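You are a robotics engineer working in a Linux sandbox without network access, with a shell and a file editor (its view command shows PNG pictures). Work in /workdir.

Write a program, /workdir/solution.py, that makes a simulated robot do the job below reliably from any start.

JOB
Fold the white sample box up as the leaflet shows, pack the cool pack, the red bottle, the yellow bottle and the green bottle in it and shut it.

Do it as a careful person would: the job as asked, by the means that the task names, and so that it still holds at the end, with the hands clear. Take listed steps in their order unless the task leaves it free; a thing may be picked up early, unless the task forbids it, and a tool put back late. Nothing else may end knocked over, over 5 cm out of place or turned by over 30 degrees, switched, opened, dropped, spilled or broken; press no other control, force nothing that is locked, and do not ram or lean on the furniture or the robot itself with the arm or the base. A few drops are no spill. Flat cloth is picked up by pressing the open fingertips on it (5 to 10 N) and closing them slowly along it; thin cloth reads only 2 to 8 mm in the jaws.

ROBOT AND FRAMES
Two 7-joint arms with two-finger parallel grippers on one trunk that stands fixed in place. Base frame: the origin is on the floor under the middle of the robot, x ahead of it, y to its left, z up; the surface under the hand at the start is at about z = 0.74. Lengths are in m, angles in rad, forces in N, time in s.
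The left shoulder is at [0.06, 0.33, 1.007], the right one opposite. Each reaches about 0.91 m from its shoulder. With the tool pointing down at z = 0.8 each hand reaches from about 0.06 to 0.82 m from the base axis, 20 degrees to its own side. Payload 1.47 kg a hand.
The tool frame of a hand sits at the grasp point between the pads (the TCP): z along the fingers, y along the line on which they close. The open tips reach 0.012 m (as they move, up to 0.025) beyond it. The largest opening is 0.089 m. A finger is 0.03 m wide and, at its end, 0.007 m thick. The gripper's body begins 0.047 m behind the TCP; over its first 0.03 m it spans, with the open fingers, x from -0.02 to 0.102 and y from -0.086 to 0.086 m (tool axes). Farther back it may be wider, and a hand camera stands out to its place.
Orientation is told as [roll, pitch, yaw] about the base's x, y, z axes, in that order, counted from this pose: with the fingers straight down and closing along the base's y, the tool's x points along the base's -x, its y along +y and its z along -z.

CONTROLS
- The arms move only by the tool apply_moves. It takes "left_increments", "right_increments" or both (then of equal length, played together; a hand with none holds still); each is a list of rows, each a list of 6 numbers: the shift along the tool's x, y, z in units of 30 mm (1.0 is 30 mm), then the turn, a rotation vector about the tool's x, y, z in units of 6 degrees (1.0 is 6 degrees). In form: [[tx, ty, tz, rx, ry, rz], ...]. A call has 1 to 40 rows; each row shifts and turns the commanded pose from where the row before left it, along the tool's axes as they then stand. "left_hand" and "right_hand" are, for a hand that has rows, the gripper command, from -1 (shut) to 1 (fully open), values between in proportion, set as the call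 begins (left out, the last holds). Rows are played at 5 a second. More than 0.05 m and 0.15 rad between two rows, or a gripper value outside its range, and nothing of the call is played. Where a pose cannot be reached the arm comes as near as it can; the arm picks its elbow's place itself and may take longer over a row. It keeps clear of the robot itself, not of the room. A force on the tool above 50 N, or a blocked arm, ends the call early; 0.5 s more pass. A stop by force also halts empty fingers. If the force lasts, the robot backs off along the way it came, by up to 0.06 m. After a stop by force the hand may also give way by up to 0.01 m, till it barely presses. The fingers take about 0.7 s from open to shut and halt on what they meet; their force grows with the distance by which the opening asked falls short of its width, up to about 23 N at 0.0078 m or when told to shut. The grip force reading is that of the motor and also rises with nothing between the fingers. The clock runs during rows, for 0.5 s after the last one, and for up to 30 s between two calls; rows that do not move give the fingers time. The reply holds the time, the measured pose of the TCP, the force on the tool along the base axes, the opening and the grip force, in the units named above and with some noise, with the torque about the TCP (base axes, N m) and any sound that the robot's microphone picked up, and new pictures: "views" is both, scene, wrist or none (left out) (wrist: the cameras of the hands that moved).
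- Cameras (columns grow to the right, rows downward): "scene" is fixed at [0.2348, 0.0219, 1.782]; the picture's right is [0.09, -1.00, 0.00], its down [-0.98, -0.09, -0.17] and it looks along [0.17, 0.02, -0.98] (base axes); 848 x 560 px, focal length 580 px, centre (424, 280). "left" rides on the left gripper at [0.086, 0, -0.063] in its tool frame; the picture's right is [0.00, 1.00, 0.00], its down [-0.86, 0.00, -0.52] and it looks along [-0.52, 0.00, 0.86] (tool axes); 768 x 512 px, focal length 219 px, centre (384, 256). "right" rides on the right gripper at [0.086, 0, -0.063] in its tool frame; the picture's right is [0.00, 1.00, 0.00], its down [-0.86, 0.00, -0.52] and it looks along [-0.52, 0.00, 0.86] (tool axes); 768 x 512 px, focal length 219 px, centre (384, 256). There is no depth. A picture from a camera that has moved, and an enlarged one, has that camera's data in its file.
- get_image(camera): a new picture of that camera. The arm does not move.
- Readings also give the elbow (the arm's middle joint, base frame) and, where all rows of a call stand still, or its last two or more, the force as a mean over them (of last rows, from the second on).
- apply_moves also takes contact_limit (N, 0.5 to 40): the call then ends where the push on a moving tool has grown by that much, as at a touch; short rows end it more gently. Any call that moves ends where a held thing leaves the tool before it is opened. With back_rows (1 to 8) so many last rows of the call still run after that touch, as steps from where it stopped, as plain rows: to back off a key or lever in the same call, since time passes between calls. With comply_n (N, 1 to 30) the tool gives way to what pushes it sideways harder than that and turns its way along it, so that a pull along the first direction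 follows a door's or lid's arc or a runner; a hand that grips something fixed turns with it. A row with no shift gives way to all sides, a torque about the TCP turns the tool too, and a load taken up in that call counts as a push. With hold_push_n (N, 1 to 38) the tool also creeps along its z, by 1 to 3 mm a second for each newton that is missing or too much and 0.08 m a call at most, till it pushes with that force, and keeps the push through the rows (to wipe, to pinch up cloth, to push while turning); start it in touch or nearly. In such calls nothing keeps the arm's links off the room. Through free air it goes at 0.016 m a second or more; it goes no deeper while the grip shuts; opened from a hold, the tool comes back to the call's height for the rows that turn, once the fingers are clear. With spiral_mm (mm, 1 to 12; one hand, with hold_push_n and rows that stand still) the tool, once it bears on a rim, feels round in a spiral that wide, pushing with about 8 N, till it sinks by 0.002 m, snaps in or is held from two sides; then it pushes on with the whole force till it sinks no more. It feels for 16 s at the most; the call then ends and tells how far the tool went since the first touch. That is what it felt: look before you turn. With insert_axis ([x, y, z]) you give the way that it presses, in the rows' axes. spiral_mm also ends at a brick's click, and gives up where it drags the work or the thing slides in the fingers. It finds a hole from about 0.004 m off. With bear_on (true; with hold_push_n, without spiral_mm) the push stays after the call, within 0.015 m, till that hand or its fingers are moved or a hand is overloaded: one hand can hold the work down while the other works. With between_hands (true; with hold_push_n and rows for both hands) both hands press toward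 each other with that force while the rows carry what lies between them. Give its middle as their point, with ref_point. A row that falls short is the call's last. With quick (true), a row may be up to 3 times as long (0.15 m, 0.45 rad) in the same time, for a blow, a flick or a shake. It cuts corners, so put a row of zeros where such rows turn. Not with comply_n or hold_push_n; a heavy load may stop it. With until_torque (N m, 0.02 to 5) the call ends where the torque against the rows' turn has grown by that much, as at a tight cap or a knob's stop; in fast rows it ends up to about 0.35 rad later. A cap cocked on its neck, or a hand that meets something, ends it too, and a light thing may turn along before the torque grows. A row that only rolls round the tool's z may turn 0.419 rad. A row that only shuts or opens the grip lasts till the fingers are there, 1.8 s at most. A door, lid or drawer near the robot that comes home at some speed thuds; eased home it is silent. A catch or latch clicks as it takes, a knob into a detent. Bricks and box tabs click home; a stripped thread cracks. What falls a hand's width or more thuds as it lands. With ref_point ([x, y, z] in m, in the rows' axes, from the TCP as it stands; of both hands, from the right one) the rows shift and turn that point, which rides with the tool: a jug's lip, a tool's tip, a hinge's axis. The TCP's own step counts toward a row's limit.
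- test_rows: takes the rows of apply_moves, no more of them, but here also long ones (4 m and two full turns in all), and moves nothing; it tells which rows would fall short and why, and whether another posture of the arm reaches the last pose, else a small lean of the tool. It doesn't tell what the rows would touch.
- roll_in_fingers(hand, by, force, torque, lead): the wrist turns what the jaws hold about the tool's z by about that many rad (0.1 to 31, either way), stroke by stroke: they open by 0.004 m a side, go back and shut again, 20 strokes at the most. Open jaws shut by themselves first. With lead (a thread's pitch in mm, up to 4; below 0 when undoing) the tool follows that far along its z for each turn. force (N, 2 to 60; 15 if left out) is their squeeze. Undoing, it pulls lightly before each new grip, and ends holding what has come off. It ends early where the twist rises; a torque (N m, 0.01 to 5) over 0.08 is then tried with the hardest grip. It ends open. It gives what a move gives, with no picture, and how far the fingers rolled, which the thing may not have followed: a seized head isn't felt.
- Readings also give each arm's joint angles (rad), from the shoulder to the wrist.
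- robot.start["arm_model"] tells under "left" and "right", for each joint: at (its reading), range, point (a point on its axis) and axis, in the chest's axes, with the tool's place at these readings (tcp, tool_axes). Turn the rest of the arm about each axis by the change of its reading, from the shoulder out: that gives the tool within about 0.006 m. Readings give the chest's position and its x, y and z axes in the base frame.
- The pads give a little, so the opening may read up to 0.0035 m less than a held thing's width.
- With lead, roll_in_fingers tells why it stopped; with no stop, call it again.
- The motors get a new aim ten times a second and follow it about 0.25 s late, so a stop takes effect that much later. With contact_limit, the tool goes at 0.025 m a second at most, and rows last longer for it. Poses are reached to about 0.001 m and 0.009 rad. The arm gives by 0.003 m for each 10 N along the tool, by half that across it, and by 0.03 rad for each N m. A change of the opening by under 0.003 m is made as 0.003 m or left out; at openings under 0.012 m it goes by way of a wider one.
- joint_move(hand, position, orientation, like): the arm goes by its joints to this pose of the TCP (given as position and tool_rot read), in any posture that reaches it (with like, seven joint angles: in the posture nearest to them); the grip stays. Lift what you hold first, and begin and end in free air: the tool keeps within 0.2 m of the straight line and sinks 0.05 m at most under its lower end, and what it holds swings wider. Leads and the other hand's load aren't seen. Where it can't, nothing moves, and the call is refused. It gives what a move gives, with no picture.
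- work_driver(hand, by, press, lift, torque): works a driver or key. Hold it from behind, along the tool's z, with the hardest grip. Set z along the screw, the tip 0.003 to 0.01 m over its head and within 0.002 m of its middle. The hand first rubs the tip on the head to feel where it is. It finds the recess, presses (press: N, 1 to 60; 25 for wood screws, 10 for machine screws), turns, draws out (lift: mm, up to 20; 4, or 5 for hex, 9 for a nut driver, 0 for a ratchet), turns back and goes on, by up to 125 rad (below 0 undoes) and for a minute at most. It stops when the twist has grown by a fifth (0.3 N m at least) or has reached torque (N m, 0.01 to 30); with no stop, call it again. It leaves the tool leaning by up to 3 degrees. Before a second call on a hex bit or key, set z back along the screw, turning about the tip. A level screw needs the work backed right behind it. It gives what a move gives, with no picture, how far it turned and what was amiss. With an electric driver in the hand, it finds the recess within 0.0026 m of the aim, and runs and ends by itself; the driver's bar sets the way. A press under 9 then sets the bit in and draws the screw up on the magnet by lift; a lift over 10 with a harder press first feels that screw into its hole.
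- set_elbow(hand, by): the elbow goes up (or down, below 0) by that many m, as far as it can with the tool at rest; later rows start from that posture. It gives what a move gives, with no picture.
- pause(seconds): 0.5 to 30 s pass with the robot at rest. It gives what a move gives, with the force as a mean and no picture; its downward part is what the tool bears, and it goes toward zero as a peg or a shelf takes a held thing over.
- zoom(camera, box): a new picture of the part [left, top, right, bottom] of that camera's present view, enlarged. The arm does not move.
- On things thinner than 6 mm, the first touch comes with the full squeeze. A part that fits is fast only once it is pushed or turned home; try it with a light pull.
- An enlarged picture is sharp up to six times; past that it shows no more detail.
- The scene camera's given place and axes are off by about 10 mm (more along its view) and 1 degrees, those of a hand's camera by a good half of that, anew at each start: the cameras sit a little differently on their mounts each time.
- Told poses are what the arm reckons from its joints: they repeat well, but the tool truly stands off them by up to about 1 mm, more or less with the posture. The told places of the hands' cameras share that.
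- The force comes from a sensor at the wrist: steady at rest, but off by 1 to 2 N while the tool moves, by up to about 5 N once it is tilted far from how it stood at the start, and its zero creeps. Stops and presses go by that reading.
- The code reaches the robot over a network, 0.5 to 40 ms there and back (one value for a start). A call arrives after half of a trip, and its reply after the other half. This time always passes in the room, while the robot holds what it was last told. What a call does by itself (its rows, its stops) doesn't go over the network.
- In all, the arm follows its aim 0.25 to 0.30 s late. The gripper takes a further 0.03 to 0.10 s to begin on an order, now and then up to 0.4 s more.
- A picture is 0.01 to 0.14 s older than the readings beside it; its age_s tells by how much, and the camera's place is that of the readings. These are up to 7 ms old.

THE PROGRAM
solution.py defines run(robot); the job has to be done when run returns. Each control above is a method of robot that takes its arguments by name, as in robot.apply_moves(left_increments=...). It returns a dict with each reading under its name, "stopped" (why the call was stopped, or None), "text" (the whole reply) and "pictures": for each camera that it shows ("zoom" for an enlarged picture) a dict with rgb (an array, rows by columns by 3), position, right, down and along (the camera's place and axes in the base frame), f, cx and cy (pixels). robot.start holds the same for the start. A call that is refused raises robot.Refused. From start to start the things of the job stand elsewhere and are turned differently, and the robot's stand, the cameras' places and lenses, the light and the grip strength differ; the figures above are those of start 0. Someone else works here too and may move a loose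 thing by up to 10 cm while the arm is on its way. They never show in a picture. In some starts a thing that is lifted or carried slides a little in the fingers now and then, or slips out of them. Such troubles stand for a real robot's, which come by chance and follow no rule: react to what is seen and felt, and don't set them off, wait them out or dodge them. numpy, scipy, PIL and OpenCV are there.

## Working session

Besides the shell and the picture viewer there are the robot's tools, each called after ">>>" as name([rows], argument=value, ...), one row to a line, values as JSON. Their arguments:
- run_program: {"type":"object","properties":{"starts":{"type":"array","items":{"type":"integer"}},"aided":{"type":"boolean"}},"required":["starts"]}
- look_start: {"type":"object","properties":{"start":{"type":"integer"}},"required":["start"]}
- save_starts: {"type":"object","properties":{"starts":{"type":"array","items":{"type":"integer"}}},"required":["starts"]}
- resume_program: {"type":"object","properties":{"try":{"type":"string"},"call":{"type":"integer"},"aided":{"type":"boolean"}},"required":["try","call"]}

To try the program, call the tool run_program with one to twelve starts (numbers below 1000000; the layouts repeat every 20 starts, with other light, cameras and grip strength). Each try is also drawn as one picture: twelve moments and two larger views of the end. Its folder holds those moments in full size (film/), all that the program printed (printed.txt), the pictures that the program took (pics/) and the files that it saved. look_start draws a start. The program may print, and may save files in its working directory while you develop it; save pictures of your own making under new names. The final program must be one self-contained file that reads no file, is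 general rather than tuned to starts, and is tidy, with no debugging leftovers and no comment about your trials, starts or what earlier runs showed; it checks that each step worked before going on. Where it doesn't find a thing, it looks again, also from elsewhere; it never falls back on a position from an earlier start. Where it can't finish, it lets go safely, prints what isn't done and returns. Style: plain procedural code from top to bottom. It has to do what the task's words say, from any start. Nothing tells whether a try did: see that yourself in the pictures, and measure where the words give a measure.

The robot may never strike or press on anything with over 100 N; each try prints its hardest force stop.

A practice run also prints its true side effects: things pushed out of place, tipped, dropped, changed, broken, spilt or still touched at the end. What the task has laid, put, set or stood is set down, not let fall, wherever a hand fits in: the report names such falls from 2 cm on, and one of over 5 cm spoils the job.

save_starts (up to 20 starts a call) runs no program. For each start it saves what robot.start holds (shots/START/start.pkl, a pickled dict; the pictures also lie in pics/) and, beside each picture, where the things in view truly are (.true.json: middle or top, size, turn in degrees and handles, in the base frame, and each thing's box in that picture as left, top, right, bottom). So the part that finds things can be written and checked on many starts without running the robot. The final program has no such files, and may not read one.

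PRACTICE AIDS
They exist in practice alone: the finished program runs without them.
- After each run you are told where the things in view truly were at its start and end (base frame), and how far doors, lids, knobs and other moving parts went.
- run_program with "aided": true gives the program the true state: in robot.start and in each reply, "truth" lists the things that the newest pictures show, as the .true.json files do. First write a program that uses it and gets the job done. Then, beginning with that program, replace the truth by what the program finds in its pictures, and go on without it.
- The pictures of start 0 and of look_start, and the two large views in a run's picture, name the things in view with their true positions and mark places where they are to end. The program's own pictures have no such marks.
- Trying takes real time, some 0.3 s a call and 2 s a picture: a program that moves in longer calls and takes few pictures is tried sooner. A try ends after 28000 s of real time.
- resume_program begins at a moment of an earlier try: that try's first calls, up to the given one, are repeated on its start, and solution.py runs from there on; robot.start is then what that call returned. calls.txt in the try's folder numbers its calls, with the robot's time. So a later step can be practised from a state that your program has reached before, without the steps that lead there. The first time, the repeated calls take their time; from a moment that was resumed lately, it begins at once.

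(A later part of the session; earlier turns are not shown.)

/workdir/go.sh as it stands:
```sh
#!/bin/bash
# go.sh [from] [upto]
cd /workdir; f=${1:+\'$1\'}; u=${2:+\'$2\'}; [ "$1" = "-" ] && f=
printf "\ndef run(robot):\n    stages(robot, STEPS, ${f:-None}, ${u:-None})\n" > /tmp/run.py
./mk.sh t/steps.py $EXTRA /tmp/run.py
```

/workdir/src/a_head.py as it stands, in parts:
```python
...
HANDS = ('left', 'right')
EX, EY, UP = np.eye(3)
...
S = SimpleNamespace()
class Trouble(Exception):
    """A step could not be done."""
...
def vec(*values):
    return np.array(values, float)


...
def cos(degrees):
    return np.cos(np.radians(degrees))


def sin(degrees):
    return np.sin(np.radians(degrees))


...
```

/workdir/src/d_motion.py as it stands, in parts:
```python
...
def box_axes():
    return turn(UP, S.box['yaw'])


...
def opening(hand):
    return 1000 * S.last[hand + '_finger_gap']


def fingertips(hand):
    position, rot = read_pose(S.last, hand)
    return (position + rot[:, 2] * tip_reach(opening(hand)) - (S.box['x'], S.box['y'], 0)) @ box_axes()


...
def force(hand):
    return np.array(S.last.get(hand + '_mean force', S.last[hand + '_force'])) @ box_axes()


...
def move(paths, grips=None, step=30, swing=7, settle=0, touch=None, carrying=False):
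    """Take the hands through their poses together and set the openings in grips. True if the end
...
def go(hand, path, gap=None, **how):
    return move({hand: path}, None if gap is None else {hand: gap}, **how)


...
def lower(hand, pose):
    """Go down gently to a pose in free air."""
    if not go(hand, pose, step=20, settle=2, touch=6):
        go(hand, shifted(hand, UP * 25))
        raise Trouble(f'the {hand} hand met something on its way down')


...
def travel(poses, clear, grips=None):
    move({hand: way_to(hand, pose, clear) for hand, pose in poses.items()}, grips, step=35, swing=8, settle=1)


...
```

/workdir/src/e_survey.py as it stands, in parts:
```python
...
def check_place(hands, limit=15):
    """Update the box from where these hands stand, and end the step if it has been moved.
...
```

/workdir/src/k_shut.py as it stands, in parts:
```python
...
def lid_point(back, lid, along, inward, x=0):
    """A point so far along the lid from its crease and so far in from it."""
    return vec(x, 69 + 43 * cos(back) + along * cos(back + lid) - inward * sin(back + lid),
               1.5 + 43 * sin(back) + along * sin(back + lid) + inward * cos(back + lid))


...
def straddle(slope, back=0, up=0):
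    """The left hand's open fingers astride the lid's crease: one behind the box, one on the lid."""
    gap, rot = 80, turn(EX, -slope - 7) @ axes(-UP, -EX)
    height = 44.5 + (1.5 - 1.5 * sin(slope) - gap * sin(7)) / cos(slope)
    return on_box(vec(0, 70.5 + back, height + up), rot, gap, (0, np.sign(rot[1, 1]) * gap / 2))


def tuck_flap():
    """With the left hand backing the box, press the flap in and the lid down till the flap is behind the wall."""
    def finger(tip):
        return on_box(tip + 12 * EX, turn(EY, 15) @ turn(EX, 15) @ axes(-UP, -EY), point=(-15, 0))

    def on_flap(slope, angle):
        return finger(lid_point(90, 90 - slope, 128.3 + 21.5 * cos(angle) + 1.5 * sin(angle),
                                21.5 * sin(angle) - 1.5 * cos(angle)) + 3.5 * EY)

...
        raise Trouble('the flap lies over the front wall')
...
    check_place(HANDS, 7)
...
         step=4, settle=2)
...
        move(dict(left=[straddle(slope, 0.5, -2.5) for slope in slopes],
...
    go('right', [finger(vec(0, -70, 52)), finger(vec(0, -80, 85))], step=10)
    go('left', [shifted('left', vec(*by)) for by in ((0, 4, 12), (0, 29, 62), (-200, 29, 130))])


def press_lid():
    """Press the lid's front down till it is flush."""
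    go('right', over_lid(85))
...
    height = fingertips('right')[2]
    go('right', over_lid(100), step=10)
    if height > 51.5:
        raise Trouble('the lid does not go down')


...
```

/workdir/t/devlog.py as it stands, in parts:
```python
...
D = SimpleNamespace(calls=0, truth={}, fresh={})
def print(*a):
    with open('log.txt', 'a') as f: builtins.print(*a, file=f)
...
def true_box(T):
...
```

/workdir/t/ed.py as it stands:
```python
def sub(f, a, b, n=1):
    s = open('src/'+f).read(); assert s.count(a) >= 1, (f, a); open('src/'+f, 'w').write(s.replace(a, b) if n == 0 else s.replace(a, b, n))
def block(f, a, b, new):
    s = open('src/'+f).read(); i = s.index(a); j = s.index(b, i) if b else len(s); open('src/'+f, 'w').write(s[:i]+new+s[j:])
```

View /tmp/m.png

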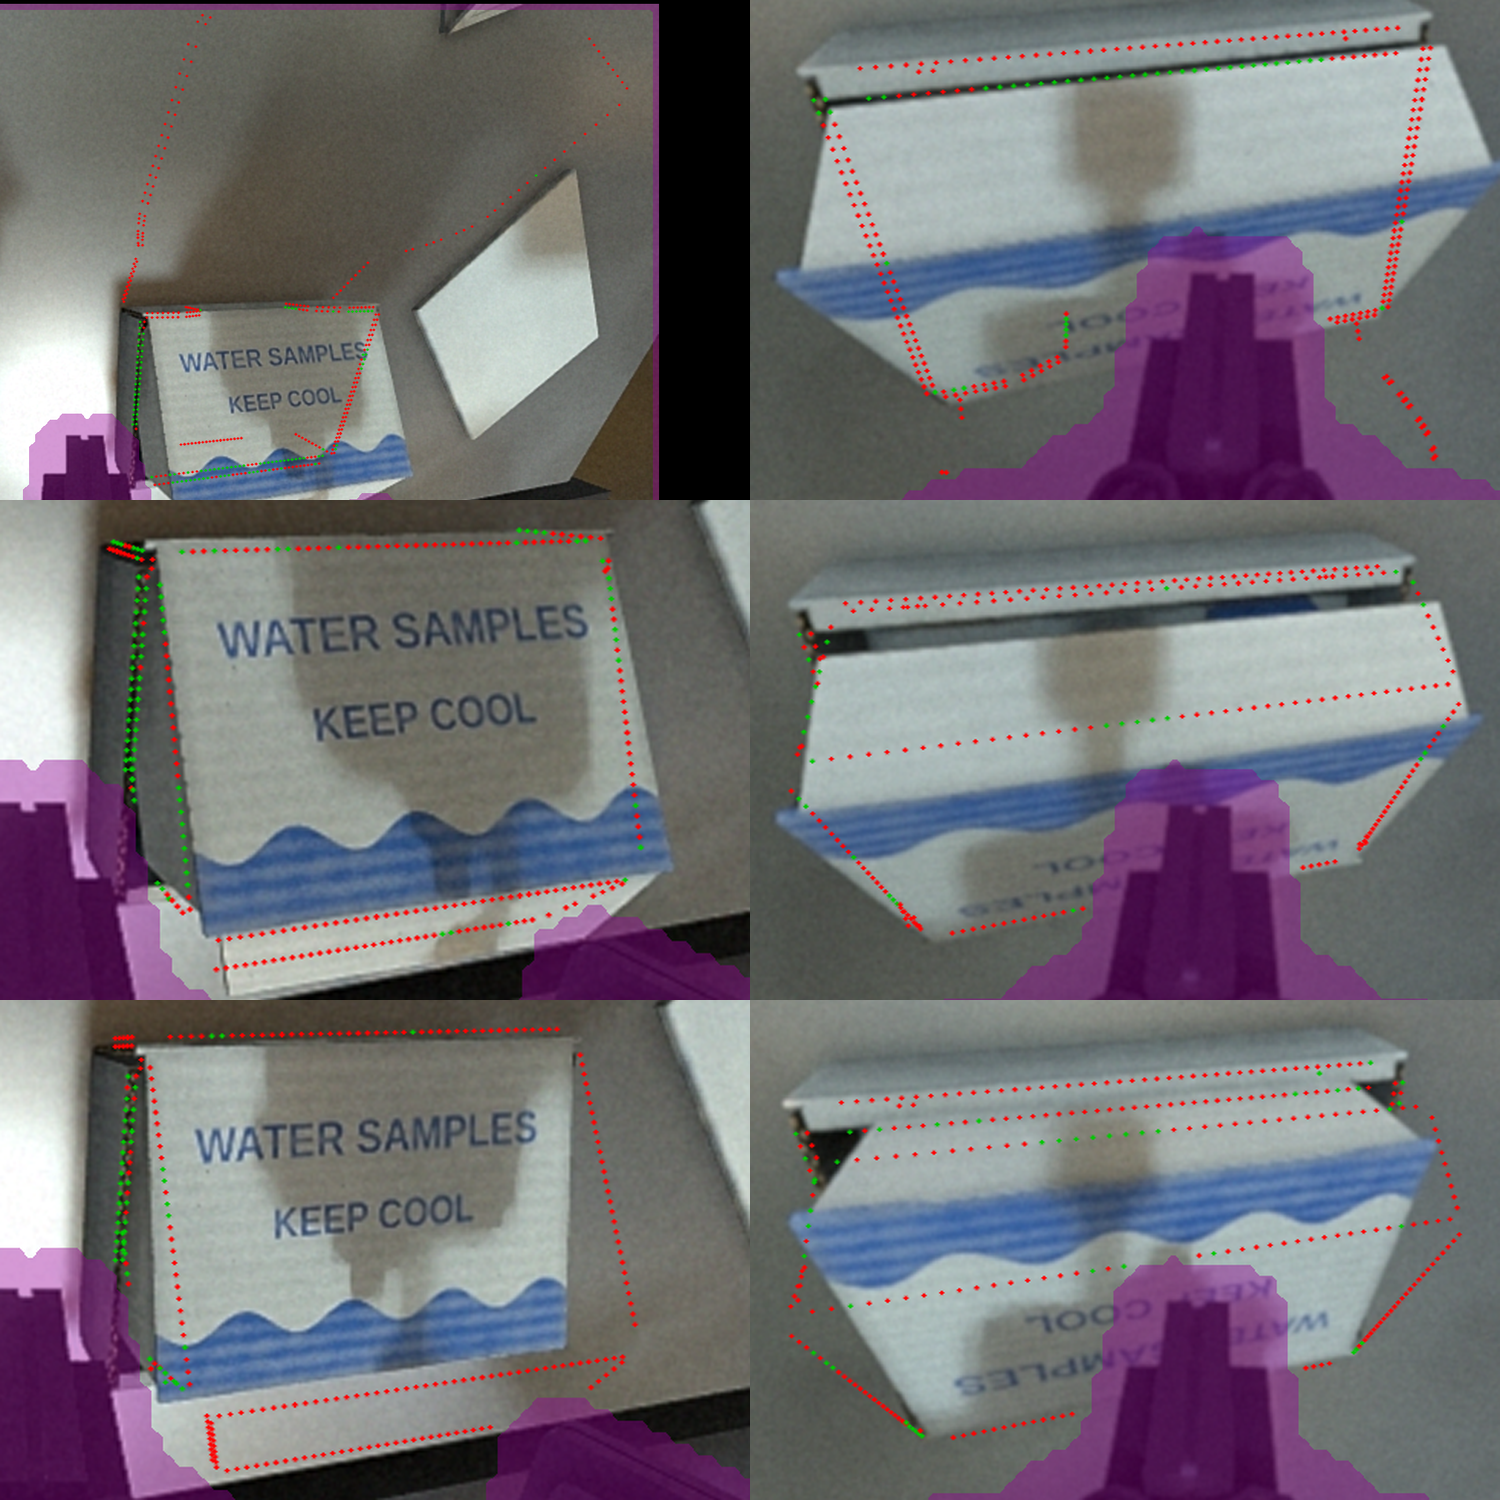

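```bash
cd /workdir; python3 - <<'E'
import sys; sys.path.insert(0,'t')
from ed import *
block('k_shut.py', "    if S.box['back'] + S.box['lid'] > 168:", "    go('right', [finger(vec(0, -70, 52))", '''    slope = 181 - S.box['back'] - S.box['lid']
    if slope < 13:
        raise Trouble('the flap lies over the front wall')
    travel({'right': finger(vec(0, -95, 115))}, 125)
    travel({'left': straddle(slope, 15, 40)}, 125, {'left': 80})
    go('left', straddle(slope, 15, 12), settle=2)
    go('left', [straddle(slope, 15), straddle(slope, 0.5)], step=4, settle=2)
    check_place(HANDS, 7)
    back, lid, flap = (S.box[name] for name in ('back', 'lid', 'flap'))
    edge = lid_point(back, lid, 128.3 + 34 * cos(flap), 34 * sin(flap)) + UP
    slope = 180 - back - lid
    lower('right', finger(edge - 14 * EY))
    move(dict(left=straddle(slope, 0.5), right=[finger(edge)] + [on_flap(slope, a) for a in (84, 96, 108)]),
         step=4, settle=2)
    for slopes in np.linspace(slope, 11.5, 7)[1:].reshape(3, 2):
        move(dict(left=[straddle(slope, 0.5, -2.5) for slope in slopes],
                  right=[on_flap(slope, 108) for slope in slopes]), step=4, settle=2)
''')
sub('k_shut.py', "touch=8", "touch=15")
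E
cat > t/x.py <<'E'
D.peek = ()
_take = take_reply
def take_reply(r):
    _take(r)
    import sys
    fr = sys._getframe(1); names = []
    while fr: names.append(fr.f_code.co_name); fr = fr.f_back
    if 'tuck_flap' in names and 'travel' not in names:
        T = {}
        for c in ('right',): T.update({t['name'].replace('white sample ', ''): t for t in S.robot.r.get_image(camera=c).get('truth') or []})
        t = true_box(T) or {}
        print(D.calls, ' '.join('%s%s F%s g%.0f' % (h[0].upper(), fingertips(h), force(h), opening(h)) for h in HANDS), vec(t['x']-S.box['x'], t['y']-S.box['y'], 0) @ box_axes()[:, :2] if t else '', {k: (round(t[k]), round(S.box[k])) for k in ('back', 'lid', 'flap') if k in t})
    return r
E
EXTRA=t/x.py ./go.sh 072_start104:packed
```

```text
1982 solution.py
```

>>> resume_program(try="072_start104", call=396, aided=true)

```text
start 104: the program ran to its end; ended at 876 s after 59 calls; force stops 0; side effects: none; picture: runs/075_start104/film.png
truly, at the start (base frame, m): white sample box middle [0.469, 0.205, 0.741], turned 98.0 degrees; cool pack middle [0.482, -0.045, 0.758], turned 44.0 degrees; white sample box inside top [0.467, 0.205, 0.743], turned 98.0 degrees; red bottle middle [0.441, -0.167, 0.763], turned 44.0 degrees; yellow bottle middle [0.4, -0.123, 0.763], turned 44.0 degrees; green bottle middle [0.358, -0.08, 0.763], turned 44.0 degrees; white sample box right side middle [0.453, 0.323, 0.741], turned to 0.0 degrees (shut 90.0, open 0.0); white sample box front wall middle [0.559, 0.217, 0.741], turned to -0.0 degrees (shut 90.0, open 0.0); white sample box back wall middle [0.379, 0.194, 0.741], turned to -0.0 degrees (shut 90.0, open 0.0); white sample box right front ear middle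 [0.545, 0.335, 0.741], turned to -0.0 degrees (shut 90.0, open 0.0); white sample board middle [0.438, -0.086, 0.744], turned 44.0 degrees; white sample box wall top middle [0.583, 0.221, 0.741], turned to -0.0 degrees (shut 90.0, open 0.0); white sample box right back ear middle [0.364, 0.311, 0.741], turned to 0.0 degrees (shut 90.0, open 0.0); white sample box inner wall middle [0.607, 0.224, 0.741], turned to 0.0 degrees (shut 90.0, open 0.0); white sample box left side middle [0.484, 0.088, 0.741], turned to 0.0 degrees (shut 90.0, open 0.0); white sample box left front ear middle [0.576, 0.101, 0.741], turned to -0.0 degrees (shut 90.0, open 0.0)
truly, at the end (base frame, m): white sample box wall top middle [0.331, 0.246, 0.785], turned to 86.6 degrees (shut 90.0, open 0.0); white sample box lid middle [0.404, 0.246, 0.786], turned to 92.0 degrees (shut 90.0, open 0.0); white sample box lid flap middle [0.339, 0.246, 0.77], turned to 87.2 degrees (shut 90.0, open 0.0); white sample box inner wall middle [0.335, 0.246, 0.764], turned to 92.4 degrees (shut 90.0, open 0.0); white sample box front wall middle [0.327, 0.246, 0.763], turned to 89.3 degrees (shut 90.0, open 0.0); white sample box right lid wing middle [0.401, 0.153, 0.77], turned to 87.3 degrees (shut 90.0, open 0.0); white sample box left lid wing middle [0.401, 0.339, 0.77], turned to 87.2 degrees (shut 90.0, open 0.0); white sample box right side middle [0.396, 0.149, 0.763], turned to 89.2 degrees (shut 90.0, open 0.0); white sample box left side middle [0.397, 0.343, 0.763], turned to 88.9 degrees (shut 90.0, open 0.0); white sample box back wall middle [0.467, 0.246, 0.763], turned to 86.9 degrees (shut 90.0, open 0.0); white sample box left back ear middle [0.463, 0.318, 0.763], turned to 89.3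 degrees (shut 90.0, open 0.0); white sample board middle [0.438, -0.086, 0.744], turned 44.0 degrees
truly, parts that move: white sample box right side turns from 90 (shut) to 0 (open) degrees: 0 at the start, 0 to 89.4 on the way, 89.2 at the end; white sample box front wall turns from 90 (shut) to 0 (open) degrees: -0 at the start, -0 to 89.3 on the way, 89.3 at the end; white sample box back wall turns from 90 (shut) to 0 (open) degrees: -0 at the start, -0 to 90.6 on the way, 86.9 at the end; white sample box right front ear turns from 90 (shut) to 0 (open) degrees: -0 at the start, -0 to -0 on the way, -0 at the end; white sample box wall top turns from 90 (shut) to 0 (open) degrees: -0 at the start, -0 to 86.6 on the way, 86.6 at the end; white sample box right back ear turns from 90 (shut) to 0 (open) degrees: 0 at the start, 0 to 90 on the way, 89.3 at the end; white sample box inner wall turns from 90 (shut) to 0 (open) degrees: 0 at the start, 0 to 92.4 on the way, 92.4 at the end; white sample box left side turns from 90 (shut) to 0 (open) degrees: 0 at the start, 0 to 88.9 on the way, 88.9 at the end
```

```bash
cd /workdir; cut -c1-190 runs/075*/log.txt; grep press_lid runs/075*/trace.txt | cut -c1-150
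```

```text
[410] t795 LID 19s m260 box 398 245 -90.3 seen 0.80 err [0.7 0. ] 0.1 front 90/89 top 84/87 inner 95/92 back 89/89 lid 62/62 flap 55/54 ls 89/89 lfe 90/? lbe 91/? lw 87/86 rs 89/89 rfe 90/? 
413 L[ 0.5 53.3 69.9] F[ 0.9 -0.9  1.2] g80 R[  10.8 -109.8  111.9] F[-0.4  0.6  0.6] g0 [-0.6 -0. ] {'back': (89, 89), 'lid': (62, 62), 'flap': (54, 55)}
414 L[ 0.2 38.6 57.9] F[ 0.8 -0.8  1.9] g80 R[  10.8 -109.9  111.9] F[-0.3  0.6  0.6] g0 [-0.6 -0.3] {'back': (89, 89), 'lid': (62, 62), 'flap': (54, 55)}
417 L[ 0.1 39.5 58. ] F[ 0.9 -0.5  2.4] g80 R[  10.7 -103.    88.3] F[-0.3  0.6  0.4] g0 [-0.7  0.4] {'back': (89, 90), 'lid': (62, 62), 'flap': (54, 55)}
418 L[-0.2 39.5 57.9] F[0.8 1.6 3.3] g80 R[ 10.4 -63.9  81.7] F[ 0.1 -4.1  1.3] g0 [-1.   1.6] {'back': (89, 90), 'lid': (63, 62), 'flap': (100, 55)}
419 L[ 0.2 38.6 54.3] F[1.3 2.9 4.8] g81 R[ 10.4 -66.   68.5] F[-1.  -3.5  0.5] g0 [-1.   1.6] {'back': (87, 90), 'lid': (71, 62), 'flap': (100, 55)}
420 L[-0.  37.  51.1] F[1.3 2.5 4.6] g81 R[ 10.3 -68.8  56.8] F[-0.8 -3.4  0.7] g0 [-0.9  1.6] {'back': (87, 90), 'lid': (76, 62), 'flap': (98, 55)}
421 L[ 0.2 35.7 48. ] F[1.2 2.8 4.3] g81 R[ 10.6 -70.1  45.4] F[ 0.2 -4.2  2. ] g0 [-0.9  1.6] {'back': (88, 90), 'lid': (81, 62), 'flap': (98, 55)}
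422 L[ 0.1 35.4 47.8] F[1.1 2.2 4.3] g81 R[ 11.1 -95.3  81.7] F[-0.5  0.8  0.6] g0 [-1.1  1. ] {'back': (88, 90), 'lid': (81, 62), 'flap': (93, 55)}
   [423] STOP stopped in row 3 (left hand): the held thing left the tool; the commanded pose is now the 
423 L[ 0.2 53.4 89.4] F[ 0.7 -0.5  0.5] g80 R[ 10.9 -95.3  81.5] F[-0.5  0.7  0.4] g0 [-1.1 -0.6] {'back': (88, 90), 'lid': (81, 62), 'flap': (93, 55)}
424 L[-199.3   62.2  176.5] F[ 0.9 -0.5  0.7] g80 R[ 11.2 -94.1  81.6] F[-0.4  0.6  0.4] g0 [-1.1 -0.6] {'back': (88, 90), 'lid': (81, 62), 'flap': (93, 55)}
[427] t846 LID 3s m256 box 396 245 -90.1 seen 0.82 err [ 0.5 -0.5] 0.0 front 90/89 top 84/87 inner 95/92 back 87/88 lid 82/81 flap 92/93 ls 89/89 lfe 90/? lbe 91/? lw 87/87 rs 89/89 rfe 90/?
[433] t856 LID 3s m359 box 397 245 -90.1 seen 0.78 err [ 0.7 -0.1] 0.1 front 90/89 top 84/87 inner 95/92 back 87/87 lid 92/92 flap 50/87 ls 89/89 lfe 90/? lbe 91/89 lw 87/87 rs 89/89 rfe 90/
[433] t856 NOT DONE box 397 245 -90.1 seen 0.78 err [ 0.7 -0.1] 0.1 front 90/89 top 84/87 inner 95/92 back 87/87 lid 92/92 flap 50/87 ls 89/89 lfe 90/? lbe 91/89 lw 87/87 rs 89/89 rfe 90/? r
[439] t866 LID 3s m358 box 397 245 -90.1 seen 0.78 err [ 0.7 -0.2] 0.1 front 90/89 top 84/87 inner 95/92 back 87/87 lid 92/92 flap 49/87 ls 89/89 lfe 90/? lbe 91/? lw 87/87 rs 89/89 rfe 90/?
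[439] t866 NOT DONE box 397 245 -90.1 seen 0.78 err [ 0.7 -0.2] 0.1 front 90/89 top 84/87 inner 95/92 back 87/87 lid 92/92 flap 49/87 ls 89/89 lfe 90/? lbe 91/? lw 87/87 rs 89/89 rfe 90/? rb
[445] t876 LID 3s m360 box 397 245 -90.1 seen 0.81 err [ 0.5 -0.1] 0.1 front 90/89 top 84/87 inner 95/92 back 87/87 lid 92/92 flap 92/87 ls 89/89 lfe 90/? lbe 91/? lw 87/87 rs 89/89 rfe 90/?
[445] t876 shut box 397 245 -90.1 seen 0.81 err [ 0.5 -0.1] 0.1 front 90/89 top 84/87 inner 95/92 back 87/87 lid 92/92 flap 92/87 ls 89/89 lfe 90/? lbe 91/? lw 87/87 rs 89/89 rfe 90/? rbe 90
428 press_lid:1793<shut:1804 | R2 tip[  0.3 -43.2  87.4] F[-0.4  0.7  0.9] g0.0
429 press_lid:1794<shut:1804 | R4 tip[  0.1 -43.4  49.4] F[-0.6 -0.2  2.2] g0.0
430 press_lid:1796<shut:1804 | R6 tip[  0.6 -42.9 102.2] F[-0.3  0.6  0.5] g0.0
434 press_lid:1793<shut:1804 | R2 tip[  0.7 -43.9  86.4] F[-0.4  0.6  0.7] g0.0
435 press_lid:1794<shut:1804 | R4 tip[  0.3 -43.3  49.1] F[0.1 0.4 2. ] g0.0
436 press_lid:1796<shut:1804 | R6 tip[  0.2 -42.8 102. ] F[-0.3  0.4  0.7] g0.0
440 press_lid:1793<shut:1804 | R2 tip[  0.3 -43.   87.1] F[-0.6  0.8  1. ] g0.0
441 press_lid:1794<shut:1804 | R4 tip[  0.7 -42.9  48.8] F[0.4 0.4 2.4] g0.0
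442 press_lid:1796<shut:1804 | R6 tip[  0.3 -42.6 101.9] F[-0.4  0.7  0.5] g0.0
```

```bash
cd /workdir && ls src && cat src/k_shut.py && cat src/y_*.py
```

```text
a_head.py
b_model.py
c_vision.py
d_motion.py
e_survey.py
f_plan.py
g_tray.py
h_lid.py
i_items.py
j_pack.py
k_shut.py
y_main.py


# ---------------------------------------------------------------- step 9: shutting the box

LID_SHAPES = [{'back': back, 'lid': lid, 'flap': flap, 'left wing': wing, 'right wing': wing}
              for back, lid, flap, wing in ((42, 15, 55, 52), (89, 67, 55, 87), (87, 81, 92, 87),
                                            (87, 86, 48, 87), (87, 92, 87, 87))]


def over_lid(z):
    """The right hand's shut fingers at this height over the lid's front, its camera before the box."""
    return on_box(vec(0, -43, z + 1.8), turn(EY, 15) @ axes(-UP, -EY))


def look_at_lid():
    """See from before and from above the box how far the lid, its wings and its flap have come."""
    for height in (140, 180, 220):
        travel(dict(left=on_box(vec(-165, 30, height + 20), axes(vec(0.2, 0.2, -1), EY)), right=over_lid(height)),
               125, dict(left=0, right=0))
        if track(HANDS, {'lid': (-5, 95)}, LID_SHAPES):
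            return
    raise Trouble('the box is not to be seen')


def lid_point(back, lid, along, inward, x=0):
    """A point so far along the lid from its crease and so far in from it."""
    return vec(x, 69 + 43 * cos(back) + along * cos(back + lid) - inward * sin(back + lid),
               1.5 + 43 * sin(back) + along * sin(back + lid) + inward * cos(back + lid))


def wing_push(hand, back, lid, wing, twist=35, off=0):
    """The half open fingers behind a wing: one presses it in, the other lies on the lid's edge."""
    s, gap = SIGN[hand], 32
    rot = turn(EY, 35 * s) @ axes(-UP, vec(sin(twist) * s, cos(twist), 0))
    rear = np.sign(rot[1, 1])
    normal = lid_point(back, lid, 0, 1) - lid_point(back, lid, 0, 0)
    inward = -rear * gap * normal @ rot[:, 1] - max(0, 30 * normal @ rot[:, 0]) - 1.5 if twist == 35 else 17
    x = 89.4 + (inward * cos(wing) + 1.5) / sin(wing) + 7 * max(0, sin(twist - wing)) + off
    return on_box(lid_point(back, lid, 100, inward, s * x), rot, gap, (-15, -rear * gap / 2))


def push_wings(stages, **how):
    move({hand: [wing_push(hand, *stage) for stage in stages] for hand in HANDS}, settle=2, **how)


def tuck_wings():
    """Bring the lid up and over with both hands, its wings pressed in so that they pass inside the sides."""
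    def above():
        poses = {hand: wing_push(hand, 45, 0, 50, 90, 45) for hand in HANDS}
        return {hand: (position + UP * 60, rot) for hand, (position, rot) in poses.items()}

    place_tray()
    hover(above, dict(left=32, right=32), 150)
    push_wings([(45, 0, 50, 90, 35), (24, 0, 50, 90, 30)])
    rest = {hand: force(hand) for hand in HANDS}
    push_wings([(24, 0, 50, 90), (35, 0, 50, 90), (48, 2, 50, 90), (60, 4, 52, 90), (72, 5, 54, 90),
                (83, 7, 56, 90)], step=12)
    push_wings([(84, 7, 65, 78), (85, 7, 75, 64), (86, 8, 86, 50), (87, 8, 97)], step=8, swing=4.5)
    for angles in ((12, 20, 28, 36), (44, 52, 58), (64, 69)):
        push_wings([(90, lid, 97) for lid in angles], step=8)
        if any(force(hand)[2] - rest[hand][2] > 14 for hand in HANDS):
            raise Trouble('a wing has landed on a side')
    push_wings([(90, 69, 97, 35, 5)], step=4)
    move({hand: shifted(hand, vec(30 * SIGN[hand], 0, 45)) for hand in HANDS})
    S.box.update(zip('xy', box_point(-5 * EY)))


def straddle(slope, back=0, up=0):
    """The left hand's open fingers astride the lid's crease: one behind the box, one on the lid."""
    gap, rot = 80, turn(EX, -slope - 7) @ axes(-UP, -EX)
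    height = 44.5 + (1.5 - 1.5 * sin(slope) - gap * sin(7)) / cos(slope)
    return on_box(vec(0, 70.5 + back, height + up), rot, gap, (0, np.sign(rot[1, 1]) * gap / 2))


def tuck_flap():
    """With the left hand backing the box, press the flap in and the lid down till the flap is behind the wall."""
    def finger(tip):
        return on_box(tip + 12 * EX, turn(EY, 15) @ turn(EX, 15) @ axes(-UP, -EY), point=(-15, 0))

    def on_flap(slope, angle):
        return finger(lid_point(90, 90 - slope, 128.3 + 21.5 * cos(angle) + 1.5 * sin(angle),
                                21.5 * sin(angle) - 1.5 * cos(angle)) + 3.5 * EY)

    slope = 181 - S.box['back'] - S.box['lid']
    if slope < 13:
        raise Trouble('the flap lies over the front wall')
    travel({'right': finger(vec(0, -95, 115))}, 125)
    travel({'left': straddle(slope, 15, 40)}, 125, {'left': 80})
    go('left', straddle(slope, 15, 12), settle=2)
    go('left', [straddle(slope, 15), straddle(slope, 0.5)], step=4, settle=2)
    check_place(HANDS, 7)
    back, lid, flap = (S.box[name] for name in ('back', 'lid', 'flap'))
    edge = lid_point(back, lid, 128.3 + 34 * cos(flap), 34 * sin(flap)) + UP
    slope = 180 - back - lid
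    lower('right', finger(edge - 14 * EY))
    move(dict(left=straddle(slope, 0.5), right=[finger(edge)] + [on_flap(slope, a) for a in (84, 96, 108)]),
         step=4, settle=2)
    for slopes in np.linspace(slope, 11.5, 7)[1:].reshape(3, 2):
        move(dict(left=[straddle(slope, 0.5, -2.5) for slope in slopes],
                  right=[on_flap(slope, 108) for slope in slopes]), step=4, settle=2)
    go('right', [finger(vec(0, -70, 52)), finger(vec(0, -80, 85))], step=10)
    go('left', [shifted('left', vec(*by)) for by in ((0, 4, 12), (0, 29, 62), (-200, 29, 130))])


def press_lid():
    """Press the lid's front down till it is flush."""
    go('right', over_lid(85))
    go('right', over_lid(46.5), step=20, settle=2, touch=15)
    height = fingertips('right')[2]
    go('right', over_lid(100), step=10)
    if height > 51.5:
        raise Trouble('the lid does not go down')


def shut():
    work(tuck_wings, look_at_lid, lambda: S.box['lid'] > 55)
    work(tuck_flap, look_at_lid, lambda: S.box['flap'] > 72)
    work(press_lid, look_at_lid, lambda: S.box['flap'] > 72 and S.box['back'] + S.box['lid'] > 175)


# ---------------------------------------------------------------- the job

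JOB = (('laying the blank out', lay_out),
       ('folding the sides up', fold_sides),
       ('folding the front ears in', fold_front_ears),
       ('raising the front wall and locking it', fold_front),
       ('folding the back ears in', fold_back_ears),
       ('raising the back wall and folding the wings and the flap in', fold_lid),
       ('packing the cool pack and the bottles', pack),
       ('shutting the box', shut))


def begin(robot):
    S.robot, S.last, S.clicks, S.load = robot, robot.start, 0, False
    S.box, S.locked, S.things, S.laid = None, {}, {}, {}
    S.mounts, S.mount_doubt = {(hand, k): 0.0 for hand in HANDS for k in range(6)}, 5
    S.arms = {hand: read_arm(robot.start, hand) for hand in HANDS}
    S.aim = {hand: read_pose(robot.start, hand) for hand in HANDS}
    S.views = [make_view(robot.start, hand) for hand in HANDS]


def run(robot):
    begin(robot)
    for count, (_, step) in enumerate(JOB):
        try:
            step()
        except (Trouble, robot.Refused) as trouble:
            print(f'Stopped, since {trouble}. Not done:', '; '.join(words for words, _ in JOB[count:]))
            with suppress(Trouble, robot.Refused):
                let_go()
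            return
    print('The box is folded, packed and shut.')
```

```bash
cd /workdir && cat src/d_motion.py && cat src/e_survey.py && cat go.sh fin.sh
```

```text
# ---------------------------------------------------------------- the arms

JOINT_GIVE = vec(0.9, 0.78, 1.05, 1.25, 0.8, 1.2, 1.0) * 1e-6


def read_pose(reply, hand):
    rot = Rotation.from_euler('xyz', reply[hand + '_tool_rot']).as_matrix() @ TOOL_DOWN
    return 1000 * np.array(reply[hand + '_position']) - UP * TABLE, rot


def read_arm(start, hand):
    model, chest = start['arm_model'][hand], np.array(start['chest axes'])
    origin = 1000 * np.array(start['chest position']) - UP * TABLE
    return SimpleNamespace(
        at=np.array(model['at']), limits=np.array(model['range']).T,
        points=origin + 1000 * np.array(model['point']) @ chest, axes=unit(np.array(model['axis']) @ chest),
        tcp=origin + 1000 * np.array(model['tcp']) @ chest,
        rot=Rotation.from_matrix((np.array(model['tool_axes']) @ chest).T).as_matrix())


def arm_at(hand, joints):
    """The tool's pose at these joint angles, and the place and direction of each joint's axis."""
    arm, rot, offset = S.arms[hand], np.eye(3), np.zeros(3)
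    points, directions = np.zeros((2, 7, 3))
    for k in range(7):
        points[k], directions[k] = rot @ arm.points[k] + offset, rot @ arm.axes[k]
        rot = rot @ turn(arm.axes[k], np.degrees(joints[k] - arm.at[k]))
        offset = points[k] - rot @ arm.points[k]
    return rot @ arm.tcp + offset, rot @ arm.rot, points, directions


def posture_for(hand, pose, out=0):
    """Joint angles that reach the pose with the elbow up and so far out to the left, or None."""
    arm = S.arms[hand]
    bearing = heading(pose[0] - 250 * pose[1][:, 2] - arm.points[0])
    easy = vec(np.radians(bearing) * arm.axes[0][2] + out / 80, -out / 300, -out / 80, 1.8, 0, 1.3, 0)
    side = toward(bearing + 90)
    for roll in (0, -2, 2):
        joints = easy + roll * np.eye(7)[6]
        for count in range(50):
            position, rot, points, directions = arm_at(hand, joints)
            miss = np.r_[(pose[0] - position) / 1000, 0.2 * Rotation.from_matrix(pose[1] @ rot.T).as_rotvec()]
            slopes = np.vstack([np.cross(directions, position - points).T / 1000, 0.2 * directions.T])
            inverse = slopes.T @ np.linalg.inv(slopes @ slopes.T + 1e-4 * np.eye(6))
            step = inverse @ miss * min(1, 0.1 / np.linalg.norm(miss))
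            if count < 35:
                swivel = np.r_[np.cross(directions[:3], points[3] - points[:3]) @ side, np.zeros(4)]
                pull = swivel * (out - (points[3] - points[0]) @ side) / 1e5 if out else 0
                step += (np.eye(7) - inverse @ slopes) @ (
                    pull + (easy - joints) * (0, 0.05, 0.3, 0, 0.1, 0.05, 0.02) * (0.1 if out else 1))
            joints = np.clip(joints + step * 0.4 / max(0.4, abs(step).max()),
                             arm.limits[0] + 0.15, arm.limits[1] - 0.15)
        if np.linalg.norm(miss) < 1e-3 and joints[3] > 0.55:
            return joints
    return None


def give(hand, wrist=1.0):
    """How far the fingertips yield for each newton, in the box's axes. The wrist's share ends at 25 N."""
    position, rot, points, directions = arm_at(hand, S.last[hand + '_joint angles'])
    levers = np.cross(directions, position + 24 * rot[:, 2] - points).T
    world = levers * JOINT_GIVE @ levers.T + wrist * (0.19 * np.eye(3) + 0.08 * np.outer(rot[:, 2], rot[:, 2]))
    return box_axes().T @ world @ box_axes()


def box_axes():
    return turn(UP, S.box['yaw'])


def on_box(tip, rot, gap=0.0, point=(0, 0), box=None):
    """The pose that puts a point at the level of the fingertips at tip; all in the box's frame."""
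    box = box or S.box
    frame = turn(UP, box['yaw'])
    return vec(box['x'], box['y'], 0) + frame @ (tip - rot @ vec(*point, tip_reach(gap))), frame @ rot


def shifted(hand, by):
    position, rot = S.aim[hand]
    return position + box_axes() @ by, rot


def opening(hand):
    return 1000 * S.last[hand + '_finger_gap']


def fingertips(hand):
    position, rot = read_pose(S.last, hand)
    return (position + rot[:, 2] * tip_reach(opening(hand)) - (S.box['x'], S.box['y'], 0)) @ box_axes()


def aimed_tips(hand):
    position, rot = S.aim[hand]
    return (position + rot[:, 2] * tip_reach(0) - (S.box['x'], S.box['y'], 0)) @ box_axes()


def force(hand):
    return np.array(S.last.get(hand + '_mean force', S.last[hand + '_force'])) @ box_axes()


def other(hand):
    return HANDS[hand == 'left']


def take_reply(reply):
    S.last = reply
    S.clicks += str(reply.get('heard', '')).count('click')
    return reply


def between(a, b, share):
    swing = Rotation.from_matrix(a[1].T @ b[1]).as_rotvec()
    return a[0] + share * (b[0] - a[0]), a[1] @ Rotation.from_rotvec(share * swing).as_matrix()


def increment(a, b):
    swing = Rotation.from_matrix(a[1].T @ b[1]).as_rotvec(degrees=True)
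    return np.r_[(b[0] - a[0]) @ a[1] / 30, swing / 6]


def distance(a, b):
    """By how many millimetres and degrees two poses differ."""
    return np.linalg.norm(increment(a, b).reshape(2, 3), axis=1) * (30, 6)


def rows_through(goals, step, swing):
    """Poses for both hands that lead through the goals by at most step and swing at a time."""
    rows = [dict(S.aim)]
    for goal in goals:
        last = rows[-1]
        count = max(1, int(np.ceil(max((distance(last[hand], goal[hand]) / (step, swing)).max()
                                       for hand in goal) - 1e-6)))
        rows += [{**last, **{hand: between(last[hand], goal[hand], (n + 1) / count) for hand in goal}}
                 for n in range(count)]
    return rows


def move(paths, grips=None, step=30, swing=7, settle=0, touch=None, carrying=False):
    """Take the hands through their poses together and set the openings in grips. True if the end
    was reached, False if a touch or a lost load came first."""
    grips = grips or {}
    paths = {hand: [path] if isinstance(path, tuple) else list(path) for hand, path in paths.items()}
    paths.update({hand: [S.aim[hand]] for hand in grips if hand not in paths})
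    goals = [{hand: path[min(k, len(path) - 1)] for hand, path in paths.items()}
             for k in range(max(map(len, paths.values())) + settle)]
    moving, end = list(paths), goals[-1]
    for _ in range(16):
        rows = rows_through(goals, step, swing)
        order = {hand + '_increments': [increment(a[hand], b[hand]).tolist() for a, b in zip(rows, rows[1:41])]
                 for hand in moving}
        order.update({hand + '_hand': float(np.clip(2 * gap / OPEN - 1, -1, 1)) for hand, gap in grips.items()})
        if touch:
            order['contact_limit'] = touch
        reply = take_reply(S.robot.apply_moves(**order))
        short = re.findall(r'(left|right) hand out of reach\D*(\d+)', reply['text'])
        if reply['stopped']:
            S.aim, moving = {hand: read_pose(reply, hand) for hand in HANDS}, HANDS
            lost = 'left the tool' in reply['stopped']
            if not lost and not touch:
                raise Trouble('an arm was stopped: ' + reply['stopped'])
            if carrying or not lost:
                return False
            row = re.search(r'row (\d+)', reply['stopped'])
            goals = rows[min(int(row[1]) if row else 40, len(rows) - 1):]
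            continue
        done = int(short[0][1]) if short else min(40, len(rows) - 1)
        S.aim, goals = {**rows[done], **{hand: read_pose(reply, hand) for hand, _ in short}}, rows[done + 1:]
        if not goals:
            break
    if goals or any((distance(S.aim[hand], end[hand]) > (8, 5)).any() for hand in end):
        raise Trouble('an arm fell short of where it had to be')
    return True


def go(hand, path, gap=None, **how):
    return move({hand: path}, None if gap is None else {hand: gap}, **how)


def grip(hand, gap, settle=3):
    move({}, {hand: gap}, settle=settle)


def lower(hand, pose):
    """Go down gently to a pose in free air."""
    if not go(hand, pose, step=20, settle=2, touch=6):
        go(hand, shifted(hand, UP * 25))
        raise Trouble(f'the {hand} hand met something on its way down')


def swing_to(hand, pose, out=0):
    """Go by the joints to a pose high above the table, with the elbow up; by rows where that cannot be."""
    joints = posture_for(hand, pose, out)
    try:
        reply = joints is not None and take_reply(S.robot.joint_move(
            hand=hand, position=((pose[0] + UP * TABLE) / 1000).tolist(), like=joints.tolist(),
            orientation=Rotation.from_matrix(pose[1] @ TOOL_DOWN).as_euler('xyz').tolist()))
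    except S.robot.Refused:
        reply = None
    if not reply:
        travel({hand: pose}, 150)
    elif reply['stopped']:
        S.aim = {hand: read_pose(reply, hand) for hand in HANDS}
        raise Trouble('an arm was stopped: ' + reply['stopped'])
    else:
        S.aim[hand] = pose


def heading(v):
    return np.degrees(np.arctan2(v[1], v[0]))


def toward(degrees):
    return vec(cos(degrees), sin(degrees), 0)


def roll_of(hand, pose):
    """How far the camera's side is turned from pointing away from the shoulder."""
    side = pose[1][:, 0] - pose[1][2, 0] * (pose[1][:, 2] - UP) / (pose[1][2, 2] - 1)
    return wrap(heading(side) - heading(pose[0] - S.arms[hand].points[0]))


def way_to(hand, pose, clear):
    """Poses that take a hand up to where its fingertips are clear, across and down to pose, without
    turning its wrist through the limit."""
    start, end = ((position + UP * max(0, clear + 24 - position[2]), rot) for position, rot in (S.aim[hand], pose))
    middle = between(start, end, 0.5)
    if abs(roll_of(hand, end) - roll_of(hand, start)) > 150:
        roll = (roll_of(hand, end) + roll_of(hand, start)) / 2
        middle = middle[0], axes(-UP, toward(heading(middle[0] - S.arms[hand].points[0]) + roll))
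    return [start, middle, end, pose]


def travel(poses, clear, grips=None):
    move({hand: way_to(hand, pose, clear) for hand, pose in poses.items()}, grips, step=35, swing=8, settle=1)


def fly(hand, pose, gap, out=0):
    """Go high over everything to a pose, and set the elbow right before coming down."""
    path = way_to(hand, pose, 170)
    go(hand, path[:-1], gap, step=35, swing=8)
    swing_to(hand, path[-2], out)
    go(hand, pose, settle=1)


def let_go():
    """Set down what is carried, loosen the fingers and draw both hands back and up."""
    if S.load and opening('right') > 20:
        position, rot = S.aim['right']
        go('right', (vec(*position[:2], 0), rot), step=20, touch=3, carrying=True)
    S.load = False
    for hand in HANDS:
        if opening(hand) > 0.5:
            grip(hand, min(OPEN, opening(hand) + 10))
    paths = {}
    for hand, (position, rot) in S.aim.items():
        back = position - 50 * rot[:, 2] * (position[2] < 220)
        paths[hand] = [(back, rot), (vec(*back[:2], max(back[2], 150)), rot)]
    move(paths, step=15)


def work(step, look, done, tries=4):
    """Do a step and look at what came of it, till it is done. After a mishap, let go first."""
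    reason = 'the card does not stay as it was put'
    for _ in range(tries):
        try:
            step()
        except Trouble as trouble:
            reason = str(trouble)
            let_go()
        look()
        if done():
            return
    raise Trouble(reason)
# ---------------------------------------------------------------- keeping track of the box

MIDDLE = vec(0, 57, 0)
PLACE = dict(x=15, y=15, yaw=8)


def snap(hand):
    return make_view({**S.last, 'pictures': S.robot.get_image(camera=hand)['pictures']}, hand)


def lookout(hand, spot, height, roll=0, tilt=16):
    """A pose with the camera over a spot, or as near to it as the arm reaches with ease."""
    away = heading(spot[:2] - S.arms[hand].points[0, :2])
    side = toward(away + roll)
    rot = axes(side * sin(tilt) - UP * cos(tilt), side)
    for short in sorted(range(-150, 400, 30), key=abs):
        pose = vec(*spot[:2], height) - toward(away) * short - rot @ CAMERA, rot
        if pose[0][0] < 600 and posture_for(hand, pose) is not None:
            return pose
    raise Trouble(f'the {hand} arm cannot look there')


def parked(hand):
    return lookout(hand, vec(440, 540 if hand == 'left' else -220), 300)


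def box_point(point, box=None):
    box = box or S.box
    return vec(box['x'], box['y'], 0) + point @ turn(UP, box['yaw']).T


def mount_doubt(*hands):
    return {(hand, k): doubt for hand in hands for k, doubt in enumerate((5, 5, 10, 0.6, 0.6, 0.6))}


def without_mounts(state):
    return {key: value for key, value in state.items() if key not in S.mounts}


def apart(a, b):
    """How far the box's corners lie apart between two places."""
    corners = vec(96, 69, 0) * [(1, 1, 0), (1, -1, 0), (-1, 1, 0), (-1, -1, 0)]
    return np.linalg.norm(box_point(corners, a) - box_point(corners, b), axis=1).max()


def best_of(fits):
    return max(fits, key=lambda fit: fit['merit'])


def spot_blank(view):
    """The flat blank, wherever a view shows it, or None."""
    nadir = camera(view)[0]
    best = best_of(fit_box([view], box, {**PLACE, **mount_doubt(view.hand)})
                   for box in search_box([view], dict(x=nadir[0] + 40, y=nadir[1], yaw=0), 276, 180, 12))
    return without_mounts(best) if best['seen'] > 0.7 and best['merit'] > 80 else None


def find_blank(spot):
    """Look for the flat blank from above a spot, then from elsewhere; give the view that found it."""
    for spot in (spot, vec(480, 250), vec(420, 430), vec(600, 250), vec(440, 80)):
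        travel({'left': lookout('left', spot, 320)}, 150, {'left': 0})
        view = snap('left')
        S.box = spot_blank(view)
        if S.box:
            return view
    raise Trouble('the blank is not to be seen')


def watching(hand, height=170):
    """A pose from which this hand's camera sees the whole box while the other's does so too."""
    return on_box(vec(115 if hand == 'right' else -115, 30, height), axes(vec(0, 0.2, -1), EY))


def calibrate():
    """Look at the flat blank from several sides and work out how the cameras sit on the hands."""
    for _ in range(3):
        views = []
        for hand in HANDS:
            middle = box_point(MIDDLE)
            aside = 110 * toward(heading(middle - S.arms[hand].points[0]) + 90)
            for way in (1, -1):
                travel({other(hand): parked(other(hand)),
                        hand: lookout(hand, middle + way * aside, 280, way * 80)}, 150)
                views.append(snap(hand))
            views.append(snap(other(hand)))
        travel({hand: watching(hand) for hand in HANDS}, 150)
        views += [snap(hand) for hand in HANDS]
        S.box = spot_blank(views[-2]) or S.box
        fit = fit_box(views, S.box, {**PLACE, **mount_doubt(*HANDS)}, (14, 12, 10, 8, 6, 4, 3, 2, 2))
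        S.box = without_mounts(fit)
        alone = [fit_box([views[k]], fit, PLACE) for k in (0, 1, 3, 4, 6, 7)]
        if all(one['seen'] > 0.55 and apart(one, fit) < 3 for one in alone):
            S.mounts, S.mount_doubt = {key: fit[key] for key in S.mounts}, 2
            return
    raise Trouble('the cameras give no steady view of the blank')


def fit_folds(views, box, folds):
    """Fit the box's place and the folds, after trying each of these through its range of angles."""
    box = fit_box(views, box, dict(x=4, y=4, yaw=2))
    for name, (low, high) in list(folds.items()) * min(2, len(folds)):
        tried = [{**box, name: angle} for angle in np.arange(low, high + 1, 2.5)]
        box = max(tried, key=lambda state: merit_of(views, state))
    bent = {name: 3 for name in PANELS if name in folds or name in box and name not in S.locked}
    return fit_box(views, box, dict(bent, x=3, y=3, yaw=1.5), (4, 3, 2, 2))


def trusted(fit):
    return fit['seen'] > 0.55 and fit['merit'] > 25 or fit['merit'] > 110


def track(hands, folds=None, shapes=({},)):
    """Update the box from these hands' cameras where they stand, trying each of the shapes that it
    may have. False if it is not made out."""
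    views, folds = [snap(hand) for hand in hands], folds or {}
    boxes = [{**S.box, **shape} for shape in shapes]
    fit = best_of(fit_folds(views, box, folds) for box in boxes)
    if not trusted(fit) or fit['seen'] < 0.75:
        found = best_of(fit_folds(views, fit_box(views, place, PLACE), folds)
                        for box in boxes for place in search_box(views, box, 136, 45, 8))
        if found['merit'] > (1.25 * fit['merit'] + 5 if trusted(fit) else fit['merit']):
            fit = found
    if trusted(fit):
        S.box = without_mounts(fit)
    return trusted(fit)


def overview(folds=None, hands=HANDS):
    """Look at the box from above, and from higher up if that is not enough."""
    for height in (170, 230, 280):
        travel({hand: watching(hand, height) for hand in hands}, 90)
        if track(hands, folds):
            return
    raise Trouble('the box is not to be seen')


def check_place(hands, limit=15):
    """Update the box from where these hands stand, and end the step if it has been moved.
    False if it is not made out."""
    before, seen = S.box, track(hands)
    if apart(before, S.box) > limit:
        raise Trouble('the box has been moved')
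    return seen


def hover(poses, grips, clear=75):
    """Bring the hands to poses(), which follows the box, and make sure that the box is still there."""
    travel(poses(), clear, grips)
    before = S.box
    if not check_place(list(grips)):
        overview(hands=list(grips))
    elif apart(before, S.box) < 4:
        return
    travel(poses(), clear, grips)
    check_place(list(grips))


#!/bin/bash
# go.sh [from] [upto]
cd /workdir; f=${1:+\'$1\'}; u=${2:+\'$2\'}; [ "$1" = "-" ] && f=
printf "\ndef run(robot):\n    stages(robot, STEPS, ${f:-None}, ${u:-None})\n" > /tmp/run.py
./mk.sh t/steps.py $EXTRA /tmp/run.py
#!/bin/bash
cd /workdir; python3 - <<'P'
import glob
open('solution.py', 'w').write('\n\n\n'.join(open(f).read().strip('\n') for f in sorted(glob.glob('src/[a-y]_*.py'))) + '\n')
P
python3 -m py_compile solution.py && wc -l solution.py && md5sum solution.py
```

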